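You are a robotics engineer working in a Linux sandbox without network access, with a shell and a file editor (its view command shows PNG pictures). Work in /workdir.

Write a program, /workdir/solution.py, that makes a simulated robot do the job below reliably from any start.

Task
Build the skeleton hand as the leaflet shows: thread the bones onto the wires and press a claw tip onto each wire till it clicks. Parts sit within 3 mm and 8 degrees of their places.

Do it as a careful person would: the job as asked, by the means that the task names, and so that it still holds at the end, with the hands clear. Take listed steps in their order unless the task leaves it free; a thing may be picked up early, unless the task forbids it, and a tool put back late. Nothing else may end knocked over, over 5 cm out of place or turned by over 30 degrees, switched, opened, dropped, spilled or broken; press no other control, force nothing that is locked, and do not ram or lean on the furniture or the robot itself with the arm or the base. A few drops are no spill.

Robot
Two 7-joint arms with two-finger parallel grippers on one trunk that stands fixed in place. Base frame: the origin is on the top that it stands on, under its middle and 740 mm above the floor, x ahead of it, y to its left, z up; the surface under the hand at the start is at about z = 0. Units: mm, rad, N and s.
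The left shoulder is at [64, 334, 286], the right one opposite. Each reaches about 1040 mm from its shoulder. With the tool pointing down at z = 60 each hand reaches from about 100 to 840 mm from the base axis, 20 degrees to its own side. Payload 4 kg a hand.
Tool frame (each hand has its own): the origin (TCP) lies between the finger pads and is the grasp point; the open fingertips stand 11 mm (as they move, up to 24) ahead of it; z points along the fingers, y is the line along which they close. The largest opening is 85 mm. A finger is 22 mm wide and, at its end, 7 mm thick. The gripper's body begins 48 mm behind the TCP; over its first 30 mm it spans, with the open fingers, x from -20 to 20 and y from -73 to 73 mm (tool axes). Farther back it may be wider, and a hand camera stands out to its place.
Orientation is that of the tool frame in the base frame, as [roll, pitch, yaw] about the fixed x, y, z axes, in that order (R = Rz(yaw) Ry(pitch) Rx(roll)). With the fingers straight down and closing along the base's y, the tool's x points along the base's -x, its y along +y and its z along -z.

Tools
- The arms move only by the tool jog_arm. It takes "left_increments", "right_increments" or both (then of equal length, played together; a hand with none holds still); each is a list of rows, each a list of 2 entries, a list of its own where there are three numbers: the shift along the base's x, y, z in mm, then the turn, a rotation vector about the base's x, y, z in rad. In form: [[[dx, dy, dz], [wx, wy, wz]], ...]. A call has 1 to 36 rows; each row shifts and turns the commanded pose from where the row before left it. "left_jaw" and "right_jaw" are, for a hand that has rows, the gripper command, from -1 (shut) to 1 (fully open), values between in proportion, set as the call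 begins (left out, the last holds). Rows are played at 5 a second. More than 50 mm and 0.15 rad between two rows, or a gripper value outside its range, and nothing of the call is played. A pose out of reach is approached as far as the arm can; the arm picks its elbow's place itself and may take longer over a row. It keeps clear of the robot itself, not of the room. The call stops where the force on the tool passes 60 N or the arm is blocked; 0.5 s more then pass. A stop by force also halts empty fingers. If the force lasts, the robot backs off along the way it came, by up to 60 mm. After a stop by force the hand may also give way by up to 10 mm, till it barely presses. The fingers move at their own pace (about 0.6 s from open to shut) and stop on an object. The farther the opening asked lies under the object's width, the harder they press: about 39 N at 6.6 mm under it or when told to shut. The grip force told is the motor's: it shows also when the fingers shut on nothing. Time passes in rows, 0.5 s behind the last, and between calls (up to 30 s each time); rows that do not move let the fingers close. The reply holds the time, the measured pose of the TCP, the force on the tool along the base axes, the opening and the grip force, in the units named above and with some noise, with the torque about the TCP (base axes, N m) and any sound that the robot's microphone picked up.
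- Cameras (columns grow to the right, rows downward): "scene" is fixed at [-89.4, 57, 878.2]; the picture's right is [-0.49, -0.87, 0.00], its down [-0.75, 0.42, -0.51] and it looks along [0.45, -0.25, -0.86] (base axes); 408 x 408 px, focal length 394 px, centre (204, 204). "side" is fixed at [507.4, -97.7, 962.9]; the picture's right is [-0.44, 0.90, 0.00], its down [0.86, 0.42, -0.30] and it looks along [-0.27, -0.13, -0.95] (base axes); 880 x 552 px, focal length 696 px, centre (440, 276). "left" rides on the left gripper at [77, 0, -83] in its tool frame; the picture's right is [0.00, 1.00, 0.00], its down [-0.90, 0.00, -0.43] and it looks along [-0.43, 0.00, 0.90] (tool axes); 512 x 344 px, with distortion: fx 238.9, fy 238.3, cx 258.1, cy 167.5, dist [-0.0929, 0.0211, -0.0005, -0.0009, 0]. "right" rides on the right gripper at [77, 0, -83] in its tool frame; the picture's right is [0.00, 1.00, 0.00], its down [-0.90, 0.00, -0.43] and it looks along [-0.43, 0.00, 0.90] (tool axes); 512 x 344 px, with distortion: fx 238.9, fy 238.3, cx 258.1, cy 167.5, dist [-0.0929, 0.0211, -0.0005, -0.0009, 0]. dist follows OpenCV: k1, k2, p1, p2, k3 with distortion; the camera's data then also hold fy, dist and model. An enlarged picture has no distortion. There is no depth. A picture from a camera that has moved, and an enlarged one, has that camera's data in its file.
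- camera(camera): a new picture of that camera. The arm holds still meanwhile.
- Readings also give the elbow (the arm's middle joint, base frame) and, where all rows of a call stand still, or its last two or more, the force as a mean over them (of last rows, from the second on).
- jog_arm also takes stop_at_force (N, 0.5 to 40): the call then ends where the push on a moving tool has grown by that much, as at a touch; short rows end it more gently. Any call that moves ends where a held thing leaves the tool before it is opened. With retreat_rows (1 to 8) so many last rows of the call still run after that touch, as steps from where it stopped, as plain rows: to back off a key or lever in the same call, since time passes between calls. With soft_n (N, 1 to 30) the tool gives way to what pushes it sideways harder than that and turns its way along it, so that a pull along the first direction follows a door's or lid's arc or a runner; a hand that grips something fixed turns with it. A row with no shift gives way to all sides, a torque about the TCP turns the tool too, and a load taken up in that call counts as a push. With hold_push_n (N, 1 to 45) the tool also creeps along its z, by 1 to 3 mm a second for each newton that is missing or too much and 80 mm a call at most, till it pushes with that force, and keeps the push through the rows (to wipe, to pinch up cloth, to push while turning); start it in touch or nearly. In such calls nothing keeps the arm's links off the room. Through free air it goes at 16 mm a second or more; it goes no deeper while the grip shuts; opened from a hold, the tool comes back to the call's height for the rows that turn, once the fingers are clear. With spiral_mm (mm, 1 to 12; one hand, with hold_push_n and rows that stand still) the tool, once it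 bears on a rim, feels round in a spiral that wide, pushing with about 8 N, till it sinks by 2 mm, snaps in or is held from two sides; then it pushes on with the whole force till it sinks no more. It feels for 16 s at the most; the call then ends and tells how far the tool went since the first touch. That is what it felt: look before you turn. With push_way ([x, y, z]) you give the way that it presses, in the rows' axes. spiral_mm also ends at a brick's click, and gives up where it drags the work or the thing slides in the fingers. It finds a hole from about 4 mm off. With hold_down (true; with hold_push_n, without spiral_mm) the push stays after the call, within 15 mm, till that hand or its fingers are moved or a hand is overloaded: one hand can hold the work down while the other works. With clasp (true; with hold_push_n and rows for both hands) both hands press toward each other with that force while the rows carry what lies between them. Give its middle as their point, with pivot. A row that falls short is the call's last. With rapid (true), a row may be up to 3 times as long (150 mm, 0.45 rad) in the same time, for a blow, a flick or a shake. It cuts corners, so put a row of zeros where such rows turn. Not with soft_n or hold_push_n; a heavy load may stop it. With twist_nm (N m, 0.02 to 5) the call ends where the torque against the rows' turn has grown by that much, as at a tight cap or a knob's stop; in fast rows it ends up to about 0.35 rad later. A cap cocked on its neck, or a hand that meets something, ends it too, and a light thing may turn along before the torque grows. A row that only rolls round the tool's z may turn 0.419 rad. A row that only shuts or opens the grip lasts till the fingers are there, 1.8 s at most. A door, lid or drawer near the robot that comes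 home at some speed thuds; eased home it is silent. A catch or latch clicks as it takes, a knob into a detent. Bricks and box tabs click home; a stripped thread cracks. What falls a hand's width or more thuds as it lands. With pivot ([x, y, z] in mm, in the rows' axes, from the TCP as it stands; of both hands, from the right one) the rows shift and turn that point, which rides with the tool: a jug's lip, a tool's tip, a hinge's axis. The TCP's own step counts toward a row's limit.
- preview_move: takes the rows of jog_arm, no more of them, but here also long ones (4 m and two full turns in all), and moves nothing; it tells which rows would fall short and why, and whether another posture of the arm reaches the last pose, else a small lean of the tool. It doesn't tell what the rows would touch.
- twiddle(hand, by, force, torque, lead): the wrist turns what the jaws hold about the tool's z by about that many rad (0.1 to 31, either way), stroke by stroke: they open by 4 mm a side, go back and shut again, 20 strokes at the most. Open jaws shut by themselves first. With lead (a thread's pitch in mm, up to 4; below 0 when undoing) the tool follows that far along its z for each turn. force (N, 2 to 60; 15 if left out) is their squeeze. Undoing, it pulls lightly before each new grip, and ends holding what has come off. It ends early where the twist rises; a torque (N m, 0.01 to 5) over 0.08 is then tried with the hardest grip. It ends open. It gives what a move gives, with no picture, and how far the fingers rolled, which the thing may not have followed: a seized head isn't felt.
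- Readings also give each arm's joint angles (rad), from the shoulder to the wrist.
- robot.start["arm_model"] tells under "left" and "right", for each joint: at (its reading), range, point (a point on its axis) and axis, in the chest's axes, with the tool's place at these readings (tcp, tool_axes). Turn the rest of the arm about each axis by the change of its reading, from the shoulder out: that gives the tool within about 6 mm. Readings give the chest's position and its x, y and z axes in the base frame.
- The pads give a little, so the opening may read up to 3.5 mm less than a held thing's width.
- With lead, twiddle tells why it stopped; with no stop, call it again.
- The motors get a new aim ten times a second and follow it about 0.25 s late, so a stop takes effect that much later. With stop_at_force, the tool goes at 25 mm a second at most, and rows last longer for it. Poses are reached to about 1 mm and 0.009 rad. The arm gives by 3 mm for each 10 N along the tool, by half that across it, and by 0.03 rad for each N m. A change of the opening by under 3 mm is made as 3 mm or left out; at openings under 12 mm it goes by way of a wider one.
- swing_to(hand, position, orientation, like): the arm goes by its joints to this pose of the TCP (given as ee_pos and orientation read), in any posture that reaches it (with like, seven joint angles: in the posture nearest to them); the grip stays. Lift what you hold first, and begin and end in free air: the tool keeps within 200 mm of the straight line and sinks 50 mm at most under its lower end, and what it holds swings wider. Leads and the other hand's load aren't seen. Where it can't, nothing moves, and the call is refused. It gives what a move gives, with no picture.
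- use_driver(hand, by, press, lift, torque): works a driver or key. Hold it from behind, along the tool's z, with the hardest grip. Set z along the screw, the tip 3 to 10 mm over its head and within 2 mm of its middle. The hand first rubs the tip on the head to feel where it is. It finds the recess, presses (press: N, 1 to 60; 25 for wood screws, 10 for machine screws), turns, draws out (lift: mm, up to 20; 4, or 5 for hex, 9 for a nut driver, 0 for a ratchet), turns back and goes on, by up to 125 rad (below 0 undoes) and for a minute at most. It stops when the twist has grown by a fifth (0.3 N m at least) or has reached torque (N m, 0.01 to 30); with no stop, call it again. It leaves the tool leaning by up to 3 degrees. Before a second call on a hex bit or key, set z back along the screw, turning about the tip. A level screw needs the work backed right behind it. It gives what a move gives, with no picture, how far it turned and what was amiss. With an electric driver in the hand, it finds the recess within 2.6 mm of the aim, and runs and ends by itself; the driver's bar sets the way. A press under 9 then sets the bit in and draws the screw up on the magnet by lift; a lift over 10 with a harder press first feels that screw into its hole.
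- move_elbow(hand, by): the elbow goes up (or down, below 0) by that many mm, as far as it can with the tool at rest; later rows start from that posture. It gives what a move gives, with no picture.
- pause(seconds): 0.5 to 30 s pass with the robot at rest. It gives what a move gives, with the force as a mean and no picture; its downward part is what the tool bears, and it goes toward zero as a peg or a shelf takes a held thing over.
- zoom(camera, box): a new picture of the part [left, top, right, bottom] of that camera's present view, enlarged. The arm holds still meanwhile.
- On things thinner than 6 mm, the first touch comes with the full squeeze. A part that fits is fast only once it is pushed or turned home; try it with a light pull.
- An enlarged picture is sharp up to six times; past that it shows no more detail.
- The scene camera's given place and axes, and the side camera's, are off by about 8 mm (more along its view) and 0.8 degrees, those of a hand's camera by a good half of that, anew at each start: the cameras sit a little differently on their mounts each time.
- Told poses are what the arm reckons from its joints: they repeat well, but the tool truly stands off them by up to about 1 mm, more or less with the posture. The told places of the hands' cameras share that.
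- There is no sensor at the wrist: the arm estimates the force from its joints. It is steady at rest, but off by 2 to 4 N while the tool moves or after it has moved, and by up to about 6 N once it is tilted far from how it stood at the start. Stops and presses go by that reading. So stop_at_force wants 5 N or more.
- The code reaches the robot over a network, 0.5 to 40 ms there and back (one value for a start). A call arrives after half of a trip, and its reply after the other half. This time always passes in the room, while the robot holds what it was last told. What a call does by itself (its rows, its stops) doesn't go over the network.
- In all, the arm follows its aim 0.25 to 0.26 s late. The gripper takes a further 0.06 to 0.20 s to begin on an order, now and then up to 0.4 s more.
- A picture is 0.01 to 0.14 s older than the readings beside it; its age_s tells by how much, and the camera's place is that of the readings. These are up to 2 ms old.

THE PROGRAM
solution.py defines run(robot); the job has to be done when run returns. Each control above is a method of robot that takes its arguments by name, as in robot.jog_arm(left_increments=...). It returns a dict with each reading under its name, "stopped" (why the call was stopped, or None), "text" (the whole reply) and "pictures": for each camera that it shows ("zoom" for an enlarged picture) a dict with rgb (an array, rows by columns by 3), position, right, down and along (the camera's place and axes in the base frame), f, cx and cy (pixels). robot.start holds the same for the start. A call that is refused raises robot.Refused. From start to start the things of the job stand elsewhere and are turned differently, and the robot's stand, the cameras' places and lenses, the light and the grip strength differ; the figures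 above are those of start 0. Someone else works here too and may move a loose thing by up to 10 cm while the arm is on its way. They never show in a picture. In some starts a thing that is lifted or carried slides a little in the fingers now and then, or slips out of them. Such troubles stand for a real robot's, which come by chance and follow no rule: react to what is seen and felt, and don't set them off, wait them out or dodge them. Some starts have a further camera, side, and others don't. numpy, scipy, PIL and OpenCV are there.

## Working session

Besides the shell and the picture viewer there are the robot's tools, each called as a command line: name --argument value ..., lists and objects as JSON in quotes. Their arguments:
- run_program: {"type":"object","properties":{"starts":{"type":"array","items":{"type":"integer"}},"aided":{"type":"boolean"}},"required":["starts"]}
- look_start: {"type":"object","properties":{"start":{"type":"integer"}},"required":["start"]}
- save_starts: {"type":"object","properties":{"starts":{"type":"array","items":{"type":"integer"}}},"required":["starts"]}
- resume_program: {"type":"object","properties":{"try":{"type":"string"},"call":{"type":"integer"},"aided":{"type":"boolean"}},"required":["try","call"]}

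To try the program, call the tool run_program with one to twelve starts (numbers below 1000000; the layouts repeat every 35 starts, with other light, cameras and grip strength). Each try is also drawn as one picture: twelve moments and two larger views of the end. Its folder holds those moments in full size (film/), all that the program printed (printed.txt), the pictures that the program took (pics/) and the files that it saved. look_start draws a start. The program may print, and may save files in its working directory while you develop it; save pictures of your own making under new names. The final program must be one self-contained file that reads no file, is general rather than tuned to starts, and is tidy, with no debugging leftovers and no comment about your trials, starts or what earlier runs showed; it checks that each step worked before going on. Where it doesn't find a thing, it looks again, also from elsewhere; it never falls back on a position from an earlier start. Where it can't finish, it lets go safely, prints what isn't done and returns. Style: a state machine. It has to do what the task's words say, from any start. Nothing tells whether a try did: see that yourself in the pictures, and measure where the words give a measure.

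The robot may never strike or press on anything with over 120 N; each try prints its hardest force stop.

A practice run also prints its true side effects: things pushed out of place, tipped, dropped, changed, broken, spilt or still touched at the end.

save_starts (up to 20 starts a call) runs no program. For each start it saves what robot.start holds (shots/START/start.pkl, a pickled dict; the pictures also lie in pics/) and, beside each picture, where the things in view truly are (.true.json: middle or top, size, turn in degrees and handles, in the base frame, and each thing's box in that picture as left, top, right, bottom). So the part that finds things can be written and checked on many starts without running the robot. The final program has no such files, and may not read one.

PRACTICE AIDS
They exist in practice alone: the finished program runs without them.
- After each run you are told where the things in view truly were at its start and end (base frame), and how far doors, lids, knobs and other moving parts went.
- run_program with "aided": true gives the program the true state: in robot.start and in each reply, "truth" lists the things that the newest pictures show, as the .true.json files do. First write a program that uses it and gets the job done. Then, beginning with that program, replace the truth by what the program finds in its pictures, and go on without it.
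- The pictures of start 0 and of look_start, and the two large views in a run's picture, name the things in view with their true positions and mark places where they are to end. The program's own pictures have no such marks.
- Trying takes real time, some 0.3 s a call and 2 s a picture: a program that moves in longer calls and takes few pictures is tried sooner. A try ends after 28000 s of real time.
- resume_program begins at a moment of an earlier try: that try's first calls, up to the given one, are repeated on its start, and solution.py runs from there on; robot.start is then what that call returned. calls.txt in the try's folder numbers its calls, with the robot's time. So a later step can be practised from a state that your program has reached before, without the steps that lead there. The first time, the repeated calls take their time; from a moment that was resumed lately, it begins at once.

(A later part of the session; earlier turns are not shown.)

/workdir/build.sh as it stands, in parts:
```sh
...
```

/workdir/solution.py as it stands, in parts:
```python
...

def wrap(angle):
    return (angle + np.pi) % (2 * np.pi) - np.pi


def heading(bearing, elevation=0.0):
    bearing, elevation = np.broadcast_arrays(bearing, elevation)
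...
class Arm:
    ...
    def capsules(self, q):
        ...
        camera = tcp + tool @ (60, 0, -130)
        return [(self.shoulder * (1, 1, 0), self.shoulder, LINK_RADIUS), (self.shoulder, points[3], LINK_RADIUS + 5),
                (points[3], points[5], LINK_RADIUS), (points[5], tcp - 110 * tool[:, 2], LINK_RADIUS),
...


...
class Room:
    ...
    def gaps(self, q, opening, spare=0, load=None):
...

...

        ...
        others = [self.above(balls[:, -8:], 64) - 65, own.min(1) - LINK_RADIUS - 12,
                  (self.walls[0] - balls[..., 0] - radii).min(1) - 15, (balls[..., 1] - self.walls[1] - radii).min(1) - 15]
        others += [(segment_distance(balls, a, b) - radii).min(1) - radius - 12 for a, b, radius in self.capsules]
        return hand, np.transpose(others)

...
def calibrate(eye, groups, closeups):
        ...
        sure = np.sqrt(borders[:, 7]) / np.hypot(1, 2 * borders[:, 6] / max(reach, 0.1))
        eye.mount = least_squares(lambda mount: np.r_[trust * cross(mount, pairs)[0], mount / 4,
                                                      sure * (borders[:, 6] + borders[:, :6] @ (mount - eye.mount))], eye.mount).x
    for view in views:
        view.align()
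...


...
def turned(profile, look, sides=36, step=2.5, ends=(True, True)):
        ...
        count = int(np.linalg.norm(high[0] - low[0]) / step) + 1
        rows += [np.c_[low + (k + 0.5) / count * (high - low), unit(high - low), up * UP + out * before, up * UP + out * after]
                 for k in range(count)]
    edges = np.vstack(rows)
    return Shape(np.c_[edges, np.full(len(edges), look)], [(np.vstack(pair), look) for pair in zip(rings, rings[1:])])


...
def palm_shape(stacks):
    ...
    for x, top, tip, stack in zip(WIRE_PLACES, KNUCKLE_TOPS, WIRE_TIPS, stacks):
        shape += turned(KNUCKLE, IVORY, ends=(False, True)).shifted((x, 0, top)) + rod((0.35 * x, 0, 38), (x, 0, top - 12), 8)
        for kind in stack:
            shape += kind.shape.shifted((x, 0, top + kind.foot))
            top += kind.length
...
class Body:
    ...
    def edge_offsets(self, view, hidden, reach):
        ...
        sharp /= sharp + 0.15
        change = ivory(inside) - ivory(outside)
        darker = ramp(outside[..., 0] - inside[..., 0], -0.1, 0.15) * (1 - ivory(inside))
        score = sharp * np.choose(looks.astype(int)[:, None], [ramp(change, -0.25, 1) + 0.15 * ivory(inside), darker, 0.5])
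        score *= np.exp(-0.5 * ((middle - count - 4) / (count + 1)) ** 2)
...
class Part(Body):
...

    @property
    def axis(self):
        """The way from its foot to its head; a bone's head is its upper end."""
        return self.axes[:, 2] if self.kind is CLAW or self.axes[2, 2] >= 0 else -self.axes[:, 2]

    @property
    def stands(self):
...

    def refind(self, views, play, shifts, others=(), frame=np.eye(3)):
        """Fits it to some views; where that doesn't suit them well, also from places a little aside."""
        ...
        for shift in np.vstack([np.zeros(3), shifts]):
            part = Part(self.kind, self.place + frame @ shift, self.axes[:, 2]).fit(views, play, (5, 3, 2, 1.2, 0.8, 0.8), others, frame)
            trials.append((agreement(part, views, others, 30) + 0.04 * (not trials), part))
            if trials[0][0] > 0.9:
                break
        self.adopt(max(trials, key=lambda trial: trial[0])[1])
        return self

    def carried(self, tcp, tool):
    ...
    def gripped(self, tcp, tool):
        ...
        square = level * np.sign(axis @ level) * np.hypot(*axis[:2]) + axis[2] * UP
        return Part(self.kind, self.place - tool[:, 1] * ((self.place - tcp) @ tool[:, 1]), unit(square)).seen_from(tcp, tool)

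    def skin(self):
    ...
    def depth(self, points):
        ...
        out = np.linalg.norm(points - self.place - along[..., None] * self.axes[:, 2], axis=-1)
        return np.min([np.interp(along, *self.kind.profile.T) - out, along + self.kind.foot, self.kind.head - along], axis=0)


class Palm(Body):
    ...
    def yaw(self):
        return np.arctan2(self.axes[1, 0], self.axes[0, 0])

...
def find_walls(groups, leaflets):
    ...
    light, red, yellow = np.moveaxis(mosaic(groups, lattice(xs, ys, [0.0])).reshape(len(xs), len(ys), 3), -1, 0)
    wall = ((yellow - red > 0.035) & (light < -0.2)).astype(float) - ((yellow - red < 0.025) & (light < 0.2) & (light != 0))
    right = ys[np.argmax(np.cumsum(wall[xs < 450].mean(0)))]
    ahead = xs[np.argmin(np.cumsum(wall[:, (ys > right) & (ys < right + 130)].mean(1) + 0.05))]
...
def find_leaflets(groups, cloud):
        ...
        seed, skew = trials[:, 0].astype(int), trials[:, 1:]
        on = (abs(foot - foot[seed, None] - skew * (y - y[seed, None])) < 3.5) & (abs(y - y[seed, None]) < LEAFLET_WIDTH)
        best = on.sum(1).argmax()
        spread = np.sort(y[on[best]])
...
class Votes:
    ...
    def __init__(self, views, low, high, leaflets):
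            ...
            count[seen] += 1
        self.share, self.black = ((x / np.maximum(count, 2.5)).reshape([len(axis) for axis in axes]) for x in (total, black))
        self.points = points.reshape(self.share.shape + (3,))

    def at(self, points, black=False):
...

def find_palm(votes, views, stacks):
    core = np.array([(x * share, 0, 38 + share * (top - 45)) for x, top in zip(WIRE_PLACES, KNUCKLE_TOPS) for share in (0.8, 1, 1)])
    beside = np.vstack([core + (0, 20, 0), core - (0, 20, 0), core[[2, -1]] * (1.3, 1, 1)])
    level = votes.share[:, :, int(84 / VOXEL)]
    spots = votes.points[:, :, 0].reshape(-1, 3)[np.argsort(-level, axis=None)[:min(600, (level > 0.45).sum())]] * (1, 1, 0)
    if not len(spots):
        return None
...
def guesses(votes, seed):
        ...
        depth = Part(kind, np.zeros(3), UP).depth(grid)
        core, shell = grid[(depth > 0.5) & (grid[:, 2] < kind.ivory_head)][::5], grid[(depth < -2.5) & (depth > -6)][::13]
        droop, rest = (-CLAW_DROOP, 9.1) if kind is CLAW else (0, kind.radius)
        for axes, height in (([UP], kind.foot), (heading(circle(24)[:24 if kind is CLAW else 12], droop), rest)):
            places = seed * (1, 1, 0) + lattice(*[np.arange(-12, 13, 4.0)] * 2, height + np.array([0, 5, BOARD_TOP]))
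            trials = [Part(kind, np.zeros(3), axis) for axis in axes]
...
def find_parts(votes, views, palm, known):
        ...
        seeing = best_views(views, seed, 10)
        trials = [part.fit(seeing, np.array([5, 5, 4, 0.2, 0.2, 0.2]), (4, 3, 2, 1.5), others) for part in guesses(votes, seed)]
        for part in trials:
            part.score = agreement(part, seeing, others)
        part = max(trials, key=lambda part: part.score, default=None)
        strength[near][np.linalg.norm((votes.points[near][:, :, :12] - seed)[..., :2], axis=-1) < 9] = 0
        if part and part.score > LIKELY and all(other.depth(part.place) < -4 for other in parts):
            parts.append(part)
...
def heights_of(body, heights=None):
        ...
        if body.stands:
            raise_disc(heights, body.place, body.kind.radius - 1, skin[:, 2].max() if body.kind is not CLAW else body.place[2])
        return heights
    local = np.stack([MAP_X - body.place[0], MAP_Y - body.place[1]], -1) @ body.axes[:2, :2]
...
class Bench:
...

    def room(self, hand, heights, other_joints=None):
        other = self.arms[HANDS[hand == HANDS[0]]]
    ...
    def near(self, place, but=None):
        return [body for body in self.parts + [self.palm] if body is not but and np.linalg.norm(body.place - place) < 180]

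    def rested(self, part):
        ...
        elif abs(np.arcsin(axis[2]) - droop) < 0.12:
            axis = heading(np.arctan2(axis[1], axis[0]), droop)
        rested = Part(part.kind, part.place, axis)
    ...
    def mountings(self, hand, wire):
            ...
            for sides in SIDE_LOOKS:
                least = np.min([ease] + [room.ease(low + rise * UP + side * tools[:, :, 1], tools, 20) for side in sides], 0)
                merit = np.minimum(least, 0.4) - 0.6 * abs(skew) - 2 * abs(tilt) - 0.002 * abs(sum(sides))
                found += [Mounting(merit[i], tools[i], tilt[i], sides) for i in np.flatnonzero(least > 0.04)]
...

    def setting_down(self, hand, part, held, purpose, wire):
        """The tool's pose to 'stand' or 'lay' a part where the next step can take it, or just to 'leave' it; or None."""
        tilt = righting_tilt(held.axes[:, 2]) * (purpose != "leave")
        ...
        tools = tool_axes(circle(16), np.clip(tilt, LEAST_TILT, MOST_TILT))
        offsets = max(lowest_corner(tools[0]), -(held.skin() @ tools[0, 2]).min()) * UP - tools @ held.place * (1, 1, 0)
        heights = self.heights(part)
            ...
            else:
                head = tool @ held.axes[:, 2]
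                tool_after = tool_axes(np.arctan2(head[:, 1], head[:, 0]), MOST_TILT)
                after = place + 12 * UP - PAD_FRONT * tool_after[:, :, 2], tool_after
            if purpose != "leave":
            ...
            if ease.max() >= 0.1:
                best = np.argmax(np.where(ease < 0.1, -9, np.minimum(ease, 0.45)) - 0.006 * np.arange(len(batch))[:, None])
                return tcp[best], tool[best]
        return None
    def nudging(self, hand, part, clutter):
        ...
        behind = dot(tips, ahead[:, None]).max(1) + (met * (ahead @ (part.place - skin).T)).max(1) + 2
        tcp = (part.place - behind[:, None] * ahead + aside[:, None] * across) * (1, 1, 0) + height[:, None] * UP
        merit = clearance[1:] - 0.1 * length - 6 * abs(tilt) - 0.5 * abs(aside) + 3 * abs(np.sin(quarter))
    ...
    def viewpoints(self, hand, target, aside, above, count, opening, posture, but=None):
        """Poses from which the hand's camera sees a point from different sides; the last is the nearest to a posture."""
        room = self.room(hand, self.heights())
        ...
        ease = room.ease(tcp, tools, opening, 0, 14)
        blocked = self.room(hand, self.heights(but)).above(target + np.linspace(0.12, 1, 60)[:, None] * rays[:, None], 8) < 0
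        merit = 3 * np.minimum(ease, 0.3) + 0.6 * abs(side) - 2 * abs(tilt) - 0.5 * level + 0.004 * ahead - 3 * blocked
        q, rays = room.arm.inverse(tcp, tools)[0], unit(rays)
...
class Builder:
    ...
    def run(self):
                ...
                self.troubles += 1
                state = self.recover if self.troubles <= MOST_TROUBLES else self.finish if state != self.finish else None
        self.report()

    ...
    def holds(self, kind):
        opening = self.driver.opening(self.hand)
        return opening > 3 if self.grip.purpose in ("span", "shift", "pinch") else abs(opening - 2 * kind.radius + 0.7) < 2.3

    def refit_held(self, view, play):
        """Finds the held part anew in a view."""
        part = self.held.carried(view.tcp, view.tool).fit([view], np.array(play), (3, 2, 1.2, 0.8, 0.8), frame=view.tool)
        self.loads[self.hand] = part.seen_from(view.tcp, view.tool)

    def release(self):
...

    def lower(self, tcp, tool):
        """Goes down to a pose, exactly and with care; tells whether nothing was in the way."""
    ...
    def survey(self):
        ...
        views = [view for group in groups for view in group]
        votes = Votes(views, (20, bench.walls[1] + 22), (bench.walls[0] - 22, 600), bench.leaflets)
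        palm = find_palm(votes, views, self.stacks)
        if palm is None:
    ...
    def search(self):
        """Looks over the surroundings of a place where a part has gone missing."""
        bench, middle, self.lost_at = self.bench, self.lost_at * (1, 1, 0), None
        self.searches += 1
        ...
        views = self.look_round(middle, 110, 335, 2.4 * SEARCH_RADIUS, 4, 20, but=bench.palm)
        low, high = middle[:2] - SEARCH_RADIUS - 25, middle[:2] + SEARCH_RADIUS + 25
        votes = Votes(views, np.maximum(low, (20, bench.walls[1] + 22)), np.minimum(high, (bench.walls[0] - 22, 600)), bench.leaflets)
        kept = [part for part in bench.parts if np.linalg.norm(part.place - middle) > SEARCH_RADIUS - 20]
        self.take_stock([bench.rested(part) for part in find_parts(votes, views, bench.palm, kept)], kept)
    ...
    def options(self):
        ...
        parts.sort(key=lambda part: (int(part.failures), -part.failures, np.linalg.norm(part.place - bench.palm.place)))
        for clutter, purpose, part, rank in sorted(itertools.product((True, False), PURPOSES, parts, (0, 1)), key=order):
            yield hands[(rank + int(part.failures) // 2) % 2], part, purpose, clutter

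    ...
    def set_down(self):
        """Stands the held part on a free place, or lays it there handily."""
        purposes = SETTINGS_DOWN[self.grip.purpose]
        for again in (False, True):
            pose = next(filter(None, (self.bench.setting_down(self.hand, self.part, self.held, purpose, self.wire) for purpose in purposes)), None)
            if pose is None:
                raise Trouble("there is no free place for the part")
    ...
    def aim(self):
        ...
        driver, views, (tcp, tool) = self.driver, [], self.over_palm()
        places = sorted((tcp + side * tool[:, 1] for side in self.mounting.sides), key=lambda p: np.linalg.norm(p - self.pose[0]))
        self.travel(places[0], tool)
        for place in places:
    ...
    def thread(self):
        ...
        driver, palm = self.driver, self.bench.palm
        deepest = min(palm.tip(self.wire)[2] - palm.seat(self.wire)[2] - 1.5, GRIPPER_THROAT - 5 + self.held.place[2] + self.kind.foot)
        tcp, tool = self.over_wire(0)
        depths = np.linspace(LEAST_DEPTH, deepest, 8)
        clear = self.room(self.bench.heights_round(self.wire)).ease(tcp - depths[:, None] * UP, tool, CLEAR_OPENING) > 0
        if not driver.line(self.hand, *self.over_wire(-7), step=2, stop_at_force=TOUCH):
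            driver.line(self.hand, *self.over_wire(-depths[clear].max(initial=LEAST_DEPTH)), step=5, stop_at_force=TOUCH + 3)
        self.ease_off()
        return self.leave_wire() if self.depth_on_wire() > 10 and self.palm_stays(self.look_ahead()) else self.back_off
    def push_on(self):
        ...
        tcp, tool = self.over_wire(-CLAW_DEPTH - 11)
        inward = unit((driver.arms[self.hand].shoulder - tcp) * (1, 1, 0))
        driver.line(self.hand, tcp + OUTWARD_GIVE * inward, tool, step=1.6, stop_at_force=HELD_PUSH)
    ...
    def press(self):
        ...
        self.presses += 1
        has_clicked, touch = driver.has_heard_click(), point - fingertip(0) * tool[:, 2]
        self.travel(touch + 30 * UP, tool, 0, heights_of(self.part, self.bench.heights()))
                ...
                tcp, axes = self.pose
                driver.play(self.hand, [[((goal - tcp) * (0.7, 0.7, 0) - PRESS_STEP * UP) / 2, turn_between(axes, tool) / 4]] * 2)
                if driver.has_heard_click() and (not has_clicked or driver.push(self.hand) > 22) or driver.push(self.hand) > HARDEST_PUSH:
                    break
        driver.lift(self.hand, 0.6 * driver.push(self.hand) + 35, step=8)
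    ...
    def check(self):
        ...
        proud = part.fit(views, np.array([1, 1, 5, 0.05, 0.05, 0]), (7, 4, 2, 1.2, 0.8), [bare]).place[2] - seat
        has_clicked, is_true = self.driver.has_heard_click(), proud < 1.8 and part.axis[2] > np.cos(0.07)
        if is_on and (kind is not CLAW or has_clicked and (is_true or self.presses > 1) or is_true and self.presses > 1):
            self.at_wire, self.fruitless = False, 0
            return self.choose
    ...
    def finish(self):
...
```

```bash
cd /workdir && cat > /tmp/e.py <<'E'
from dev.ed import ed
ed('a','''def wrap(angle):
    return (angle + np.pi) % (2 * np.pi) - np.pi


''','','self.shoulder * (1, 1, 0)','self.shoulder * LEVEL')
ed('b','''                  (self.walls[0] - balls[..., 0] - radii).min(1) - 15, (balls[..., 1] - self.walls[1] - radii).min(1) - 15]''',
'''                  (self.walls[0] - balls[..., 0] - radii).min(1) - 15,
                  (balls[..., 1] - self.walls[1] - radii).min(1) - 15]''')
ed('d','''        eye.mount = least_squares(lambda mount: np.r_[trust * cross(mount, pairs)[0], mount / 4,
                                                      sure * (borders[:, 6] + borders[:, :6] @ (mount - eye.mount))], eye.mount).x
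''','''
        def misfit(mount):
            off_border = borders[:, 6] + borders[:, :6] @ (mount - eye.mount)
            return np.r_[trust * cross(mount, pairs)[0], mount / 4, sure * off_border]

        eye.mount = least_squares(misfit, eye.mount).x
''')
ed('e','''        rows += [np.c_[low + (k + 0.5) / count * (high - low), unit(high - low), up * UP + out * before, up * UP + out * after]
                 for k in range(count)]
''','''        normals = up * UP + out * before, up * UP + out * after
        rows += [np.c_[low + (k + 0.5) / count * (high - low), unit(high - low), *normals] for k in range(count)]
''','''        shape += turned(KNUCKLE, IVORY, ends=(False, True)).shifted((x, 0, top)) + rod((0.35 * x, 0, 38), (x, 0, top - 12), 8)
''','''        shape += turned(KNUCKLE, IVORY, ends=(False, True)).shifted((x, 0, top))
        shape += rod((0.35 * x, 0, 38), (x, 0, top - 12), 8)
''','''        change = ivory(inside) - ivory(outside)
''','''        more_ivory = ramp(ivory(inside) - ivory(outside), -0.25, 1) + 0.15 * ivory(inside)
''','[ramp(change, -0.25, 1) + 0.15 * ivory(inside), darker, 0.5]','[more_ivory, darker, 0.5]')
ed('f','''            part = Part(self.kind, self.place + frame @ shift, self.axes[:, 2]).fit(views, play, (5, 3, 2, 1.2, 0.8, 0.8), others, frame)
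''','''            part = Part(self.kind, self.place + shift, self.axes[:, 2])
            part.fit(views, play, (5, 3, 2, 1.2, 0.8, 0.8), others)
''','def refind(self, views, play, shifts, others=(), frame=np.eye(3)):','def refind(self, views, play, shifts, others):',
'''        self.adopt(max(trials, key=lambda trial: trial[0])[1])
        return self
''','''        self.adopt(max(trials, key=lambda trial: trial[0])[1])
''',
'''        return Part(self.kind, self.place - tool[:, 1] * ((self.place - tcp) @ tool[:, 1]), unit(square)).seen_from(tcp, tool)
''','''        centred = self.place - tool[:, 1] * ((self.place - tcp) @ tool[:, 1])
        return Part(self.kind, centred, unit(square)).seen_from(tcp, tool)
''','''        return np.min([np.interp(along, *self.kind.profile.T) - out, along + self.kind.foot, self.kind.head - along], axis=0)
''','''        radius = np.interp(along, *self.kind.profile.T)
        return np.min([radius - out, along + self.kind.foot, self.kind.head - along], axis=0)
''','''    wall = ((yellow - red > 0.035) & (light < -0.2)).astype(float) - ((yellow - red < 0.025) & (light < 0.2) & (light != 0))
''','''    olive, grey = (yellow - red > 0.035) & (light < -0.2), (yellow - red < 0.025) & (light < 0.2) & (light != 0)
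    wall = olive.astype(float) - grey
''','''        on = (abs(foot - foot[seed, None] - skew * (y - y[seed, None])) < 3.5) & (abs(y - y[seed, None]) < LEAFLET_WIDTH)
''','''        aside = y - y[seed, None]
        on = (abs(foot - foot[seed, None] - skew * aside) < 3.5) & (abs(aside) < LEAFLET_WIDTH)
''','''        self.share, self.black = ((x / np.maximum(count, 2.5)).reshape([len(axis) for axis in axes]) for x in (total, black))
        self.points = points.reshape(self.share.shape + (3,))
''','''        shape = [len(axis) for axis in axes]
        self.share, self.black = ((votes / np.maximum(count, 2.5)).reshape(shape) for votes in (total, black))
        self.points = points.reshape(shape + [3])
''','''def find_palm(votes, views, stacks):
    core = np.array([(x * share, 0, 38 + share * (top - 45)) for x, top in zip(WIRE_PLACES, KNUCKLE_TOPS) for share in (0.8, 1, 1)])
''','''def find_palm(votes, views, stacks):
    """The palm, found by its row of knuckles; or None."""
    core = np.array([(x * share, 0, 38 + share * (top - 45))
                     for x, top in zip(WIRE_PLACES, KNUCKLE_TOPS) for share in (0.8, 1, 1)])
''','''    spots = votes.points[:, :, 0].reshape(-1, 3)[np.argsort(-level, axis=None)[:min(600, (level > 0.45).sum())]] * (1, 1, 0)
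''','''    likeliest = np.argsort(-level, axis=None)[:min(600, (level > 0.45).sum())]
    spots = votes.points[:, :, 0].reshape(-1, 3)[likeliest] * LEVEL
''','''        core, shell = grid[(depth > 0.5) & (grid[:, 2] < kind.ivory_head)][::5], grid[(depth < -2.5) & (depth > -6)][::13]
''','''        core = grid[(depth > 0.5) & (grid[:, 2] < kind.ivory_head)][::5]
        shell = grid[(depth < -2.5) & (depth > -6)][::13]
''','seed * (1, 1, 0)','seed * LEVEL','''        trials = [part.fit(seeing, np.array([5, 5, 4, 0.2, 0.2, 0.2]), (4, 3, 2, 1.5), others) for part in guesses(votes, seed)]
        for part in trials:
            part.score = agreement(part, seeing, others)
        part = max(trials, key=lambda part: part.score, default=None)
''','''        trials = [part.fit(seeing, np.array([5, 5, 4, 0.2, 0.2, 0.2]), (4, 3, 2, 1.5), others)
                  for part in guesses(votes, seed)]
        scores = {part: agreement(part, seeing, others) for part in trials}
        part = max(trials, key=scores.get, default=None)
''','part and part.score > LIKELY','part and scores[part] > LIKELY',
'''            raise_disc(heights, body.place, body.kind.radius - 1, skin[:, 2].max() if body.kind is not CLAW else body.place[2])
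''','''            rim_top = body.place[2] if body.kind is CLAW else skin[:, 2].max()
            raise_disc(heights, body.place, body.kind.radius - 1, rim_top)
''','return np.arctan2(self.axes[1, 0], self.axes[0, 0])','return azimuth(self.axes[:, 0])')
ed('g','''        return [body for body in self.parts + [self.palm] if body is not but and np.linalg.norm(body.place - place) < 180]
''','''        bodies = self.parts + [self.palm]
        return [body for body in bodies if body is not but and np.linalg.norm(body.place - place) < 180]
''','heading(np.arctan2(axis[1], axis[0]), droop)','heading(azimuth(axis), droop)',
'''                least = np.min([ease] + [room.ease(low + rise * UP + side * tools[:, :, 1], tools, 20) for side in sides], 0)
''','''                looks = [room.ease(low + rise * UP + side * tools[:, :, 1], tools, 20) for side in sides]
                least = np.min([ease] + looks, axis=0)
''','''        """The tool's pose to 'stand' or 'lay' a part where the next step can take it, or just to 'leave' it; or None."""''',
'''        """The tool's pose to 'stand' or 'lay' a part where the next step can take it, or to 'leave' it; or None."""''',
'tools @ held.place * (1, 1, 0)','tools @ held.place * LEVEL',
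'''                head = tool @ held.axes[:, 2]
                tool_after = tool_axes(np.arctan2(head[:, 1], head[:, 0]), MOST_TILT)
''','''                tool_after = tool_axes(azimuth(tool @ held.axes[:, 2]), MOST_TILT)
''','''                best = np.argmax(np.where(ease < 0.1, -9, np.minimum(ease, 0.45)) - 0.006 * np.arange(len(batch))[:, None])
''','''                merit = np.where(ease < 0.1, -9, np.minimum(ease, 0.45))
                best = np.argmax(merit - 0.006 * np.arange(len(batch))[:, None])
''','aside[:, None] * across) * (1, 1, 0)','aside[:, None] * across) * LEVEL',
'''from different sides; the last is the nearest to a posture."""''','''from different sides, the last one near a posture."""''',
'''        blocked = self.room(hand, self.heights(but)).above(target + np.linspace(0.12, 1, 60)[:, None] * rays[:, None], 8) < 0
''','''        sight_lines = target + np.linspace(0.12, 1, 60)[:, None] * rays[:, None]
        blocked = self.room(hand, self.heights(but)).above(sight_lines, 8) < 0
''','''    def setting_down(self, hand, part, held, purpose, wire):''','''    def setting_down(self, hand, part, held, purpose, wire):''')
ed('h','''                state = self.recover if self.troubles <= MOST_TROUBLES else self.finish if state != self.finish else None
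''','''                if self.troubles <= MOST_TROUBLES:
                    state = self.recover
                else:
                    state = None if state == self.finish else self.finish
''','''        return opening > 3 if self.grip.purpose in ("span", "shift", "pinch") else abs(opening - 2 * kind.radius + 0.7) < 2.3
''','''        if self.grip.purpose in ("span", "shift", "pinch"):
            return opening > 3
        return abs(opening - 2 * kind.radius + 0.7) < 2.3
''','''        part = self.held.carried(view.tcp, view.tool).fit([view], np.array(play), (3, 2, 1.2, 0.8, 0.8), frame=view.tool)
''','''        part = self.held.carried(view.tcp, view.tool)
        part.fit([view], np.array(play), (3, 2, 1.2, 0.8, 0.8), frame=view.tool)
''','self.lost_at * (1, 1, 0)','self.lost_at * LEVEL',
'''        votes = Votes(views, (20, bench.walls[1] + 22), (bench.walls[0] - 22, 600), bench.leaflets)
''','''        votes = Votes(views, *bench.bounds, bench.leaflets)
''','''        low, high = middle[:2] - SEARCH_RADIUS - 25, middle[:2] + SEARCH_RADIUS + 25
        votes = Votes(views, np.maximum(low, (20, bench.walls[1] + 22)), np.minimum(high, (bench.walls[0] - 22, 600)), bench.leaflets)
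''','''        low, high = (np.clip(middle[:2] + side * (SEARCH_RADIUS + 25), *bench.bounds) for side in (-1, 1))
        votes = Votes(views, low, high, bench.leaflets)
''','''        for clutter, purpose, part, rank in sorted(itertools.product((True, False), PURPOSES, parts, (0, 1)), key=order):
''','''        options = itertools.product((True, False), PURPOSES, parts, (0, 1))
        for clutter, purpose, part, rank in sorted(options, key=order):
''','''        purposes = SETTINGS_DOWN[self.grip.purpose]
        for again in (False, True):
            pose = next(filter(None, (self.bench.setting_down(self.hand, self.part, self.held, purpose, self.wire) for purpose in purposes)), None)
''','''        for again in (False, True):
            pose = self.place_for_held(SETTINGS_DOWN[self.grip.purpose])
''','''    def lower(self, tcp, tool):''','''    def place_for_held(self, purposes):
        """The pose in which to set the held part down, for the first purpose that has one; or None."""
        poses = (self.bench.setting_down(self.hand, self.part, self.held, purpose, self.wire) for purpose in purposes)
        return next(filter(None, poses), None)

    def lower(self, tcp, tool):''','''self.held and self.bench.setting_down(self.hand, self.part, self.held, "leave", self.wire)''','''self.held and self.place_for_held(["leave"])''',
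'''        places = sorted((tcp + side * tool[:, 1] for side in self.mounting.sides), key=lambda p: np.linalg.norm(p - self.pose[0]))
''','''        places = [tcp + side * tool[:, 1] for side in self.mounting.sides]
        places.sort(key=lambda place: np.linalg.norm(place - self.pose[0]))
''','''        deepest = min(palm.tip(self.wire)[2] - palm.seat(self.wire)[2] - 1.5, GRIPPER_THROAT - 5 + self.held.place[2] + self.kind.foot)
''','''        bare_wire = palm.tip(self.wire)[2] - palm.seat(self.wire)[2]
        deepest = min(bare_wire - 1.5, GRIPPER_THROAT - 5 + self.held.place[2] + self.kind.foot)
''','''        if not driver.line(self.hand, *self.over_wire(-7), step=2, stop_at_force=TOUCH):
            driver.line(self.hand, *self.over_wire(-depths[clear].max(initial=LEAST_DEPTH)), step=5, stop_at_force=TOUCH + 3)
''','''        depth = depths[clear].max(initial=LEAST_DEPTH)
        if not driver.line(self.hand, *self.over_wire(-7), step=2, stop_at_force=TOUCH):
            driver.line(self.hand, *self.over_wire(-depth), step=5, stop_at_force=TOUCH + 3)
''','.shoulder - tcp) * (1, 1, 0))','.shoulder - tcp) * LEVEL)',
'''                driver.play(self.hand, [[((goal - tcp) * (0.7, 0.7, 0) - PRESS_STEP * UP) / 2, turn_between(axes, tool) / 4]] * 2)
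                if driver.has_heard_click() and (not has_clicked or driver.push(self.hand) > 22) or driver.push(self.hand) > HARDEST_PUSH:
''','''                shift = 0.7 * (goal - tcp) * LEVEL - PRESS_STEP * UP
                driver.play(self.hand, [[shift / 2, turn_between(axes, tool) / 4]] * 2)
                push = driver.push(self.hand)
                if driver.has_heard_click() and (not had_clicked or push > 22) or push > HARDEST_PUSH:
''','has_clicked, touch = driver','had_clicked, touch = driver',
'''        has_clicked, is_true = self.driver.has_heard_click(), proud < 1.8 and part.axis[2] > np.cos(0.07)
        if is_on and (kind is not CLAW or has_clicked and (is_true or self.presses > 1) or is_true and self.presses > 1):
''','''        signs_of_home = [self.driver.has_heard_click(), proud < 1.8 and part.axis[2] > np.cos(0.07), self.presses > 1]
        if is_on and (kind is not CLAW or np.count_nonzero(signs_of_home) > 1):
''')
ed('g','''    def room(self, hand, heights, other_joints=None):''','''    @property
    def bounds(self):
        """The least and the greatest x and y at which a part may lie."""
        return (20, self.walls[1] + 22), (self.walls[0] - 22, 600)

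    def room(self, hand, heights, other_joints=None):''')
E
./py /tmp/e.py && ./build.sh && awk 'length>120{print FILENAME":"FNR": "$0}' src/*.py; grep -n "wrap(" solution.py; ./py /tmp/a.py
```

```text
027_start16/snap/0861_choose left pinch True [351.78 -58.25   9.42] [347.8  -59.9   36.81] [ 0.  0. -1.] 34.0 tip rel [ 4.31  0.   -3.07] 1.7
027_start16/snap/0929_choose left pinch True [403.65 -57.71   9.11] [397.23 -68.84  31.55] [ 0.   -0.39 -0.92] 34.0 tip rel [-9.18 -0.47  0.14] 1.7
027_start16/snap/1117_choose left pinch True [435.07 -56.55   9.12] [433.57 -64.59  33.07] [ 0.    0.3  -0.96] 34.0 tip rel [ 4.18  0.36 -0.65] 1.6
027_start28/snap/0823_choose left shift True [299.08 218.95   9.11] [303.33 215.43  27.23] [-0.47  0.   -0.88] 31.390448182600267 tip rel [-3.73 -1.08  5.77] 6.6
027_start28/snap/0222_choose left mount True [364.47 163.24  21.  ] [364.47 163.24  26.92] [ 0.  0. -1.] 36.0 tip rel [ 0.   0.  18.4] 6.1
027_start19/snap/0480_choose left stand True [ 460.33 -516.06    9.12] [ 451.54 -507.12   24.28] [ 0.82  0.   -0.57] 34.0 tip rel [5.23 0.   5.35] 0.4
027_start19/snap/1486_choose left span True [ 203.08 -230.61    9.13] [ 196.71 -224.47   22.42] [ 0.  0. -1.] 52.195511024981435 tip rel [-6.    6.5  11.03] 0.7
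```

```bash
cd /workdir && ls && cat build.sh && cat dev/opt.json && wc -l src/*.py && ./build.sh dev/t_log.py && wc -l solution.py
```

```text
build.sh
c0.npy
dev
log.txt
lv
mont.py
pics
py
runs
shots
solution.py
src
start0
summ.py
t.py
v
#!/bin/bash
# usage: build.sh [tail.py]  -> solution.py
cd /workdir; cat src/[a-z]_*.py $1 > solution.py
{}
   190 src/a_geometry.py
    78 src/b_room.py
   185 src/c_driver.py
   189 src/d_pictures.py
   205 src/e_shapes.py
   339 src/f_scene.py
   347 src/g_plans.py
   524 src/h_job.py
  2057 total
2136 solution.py
```

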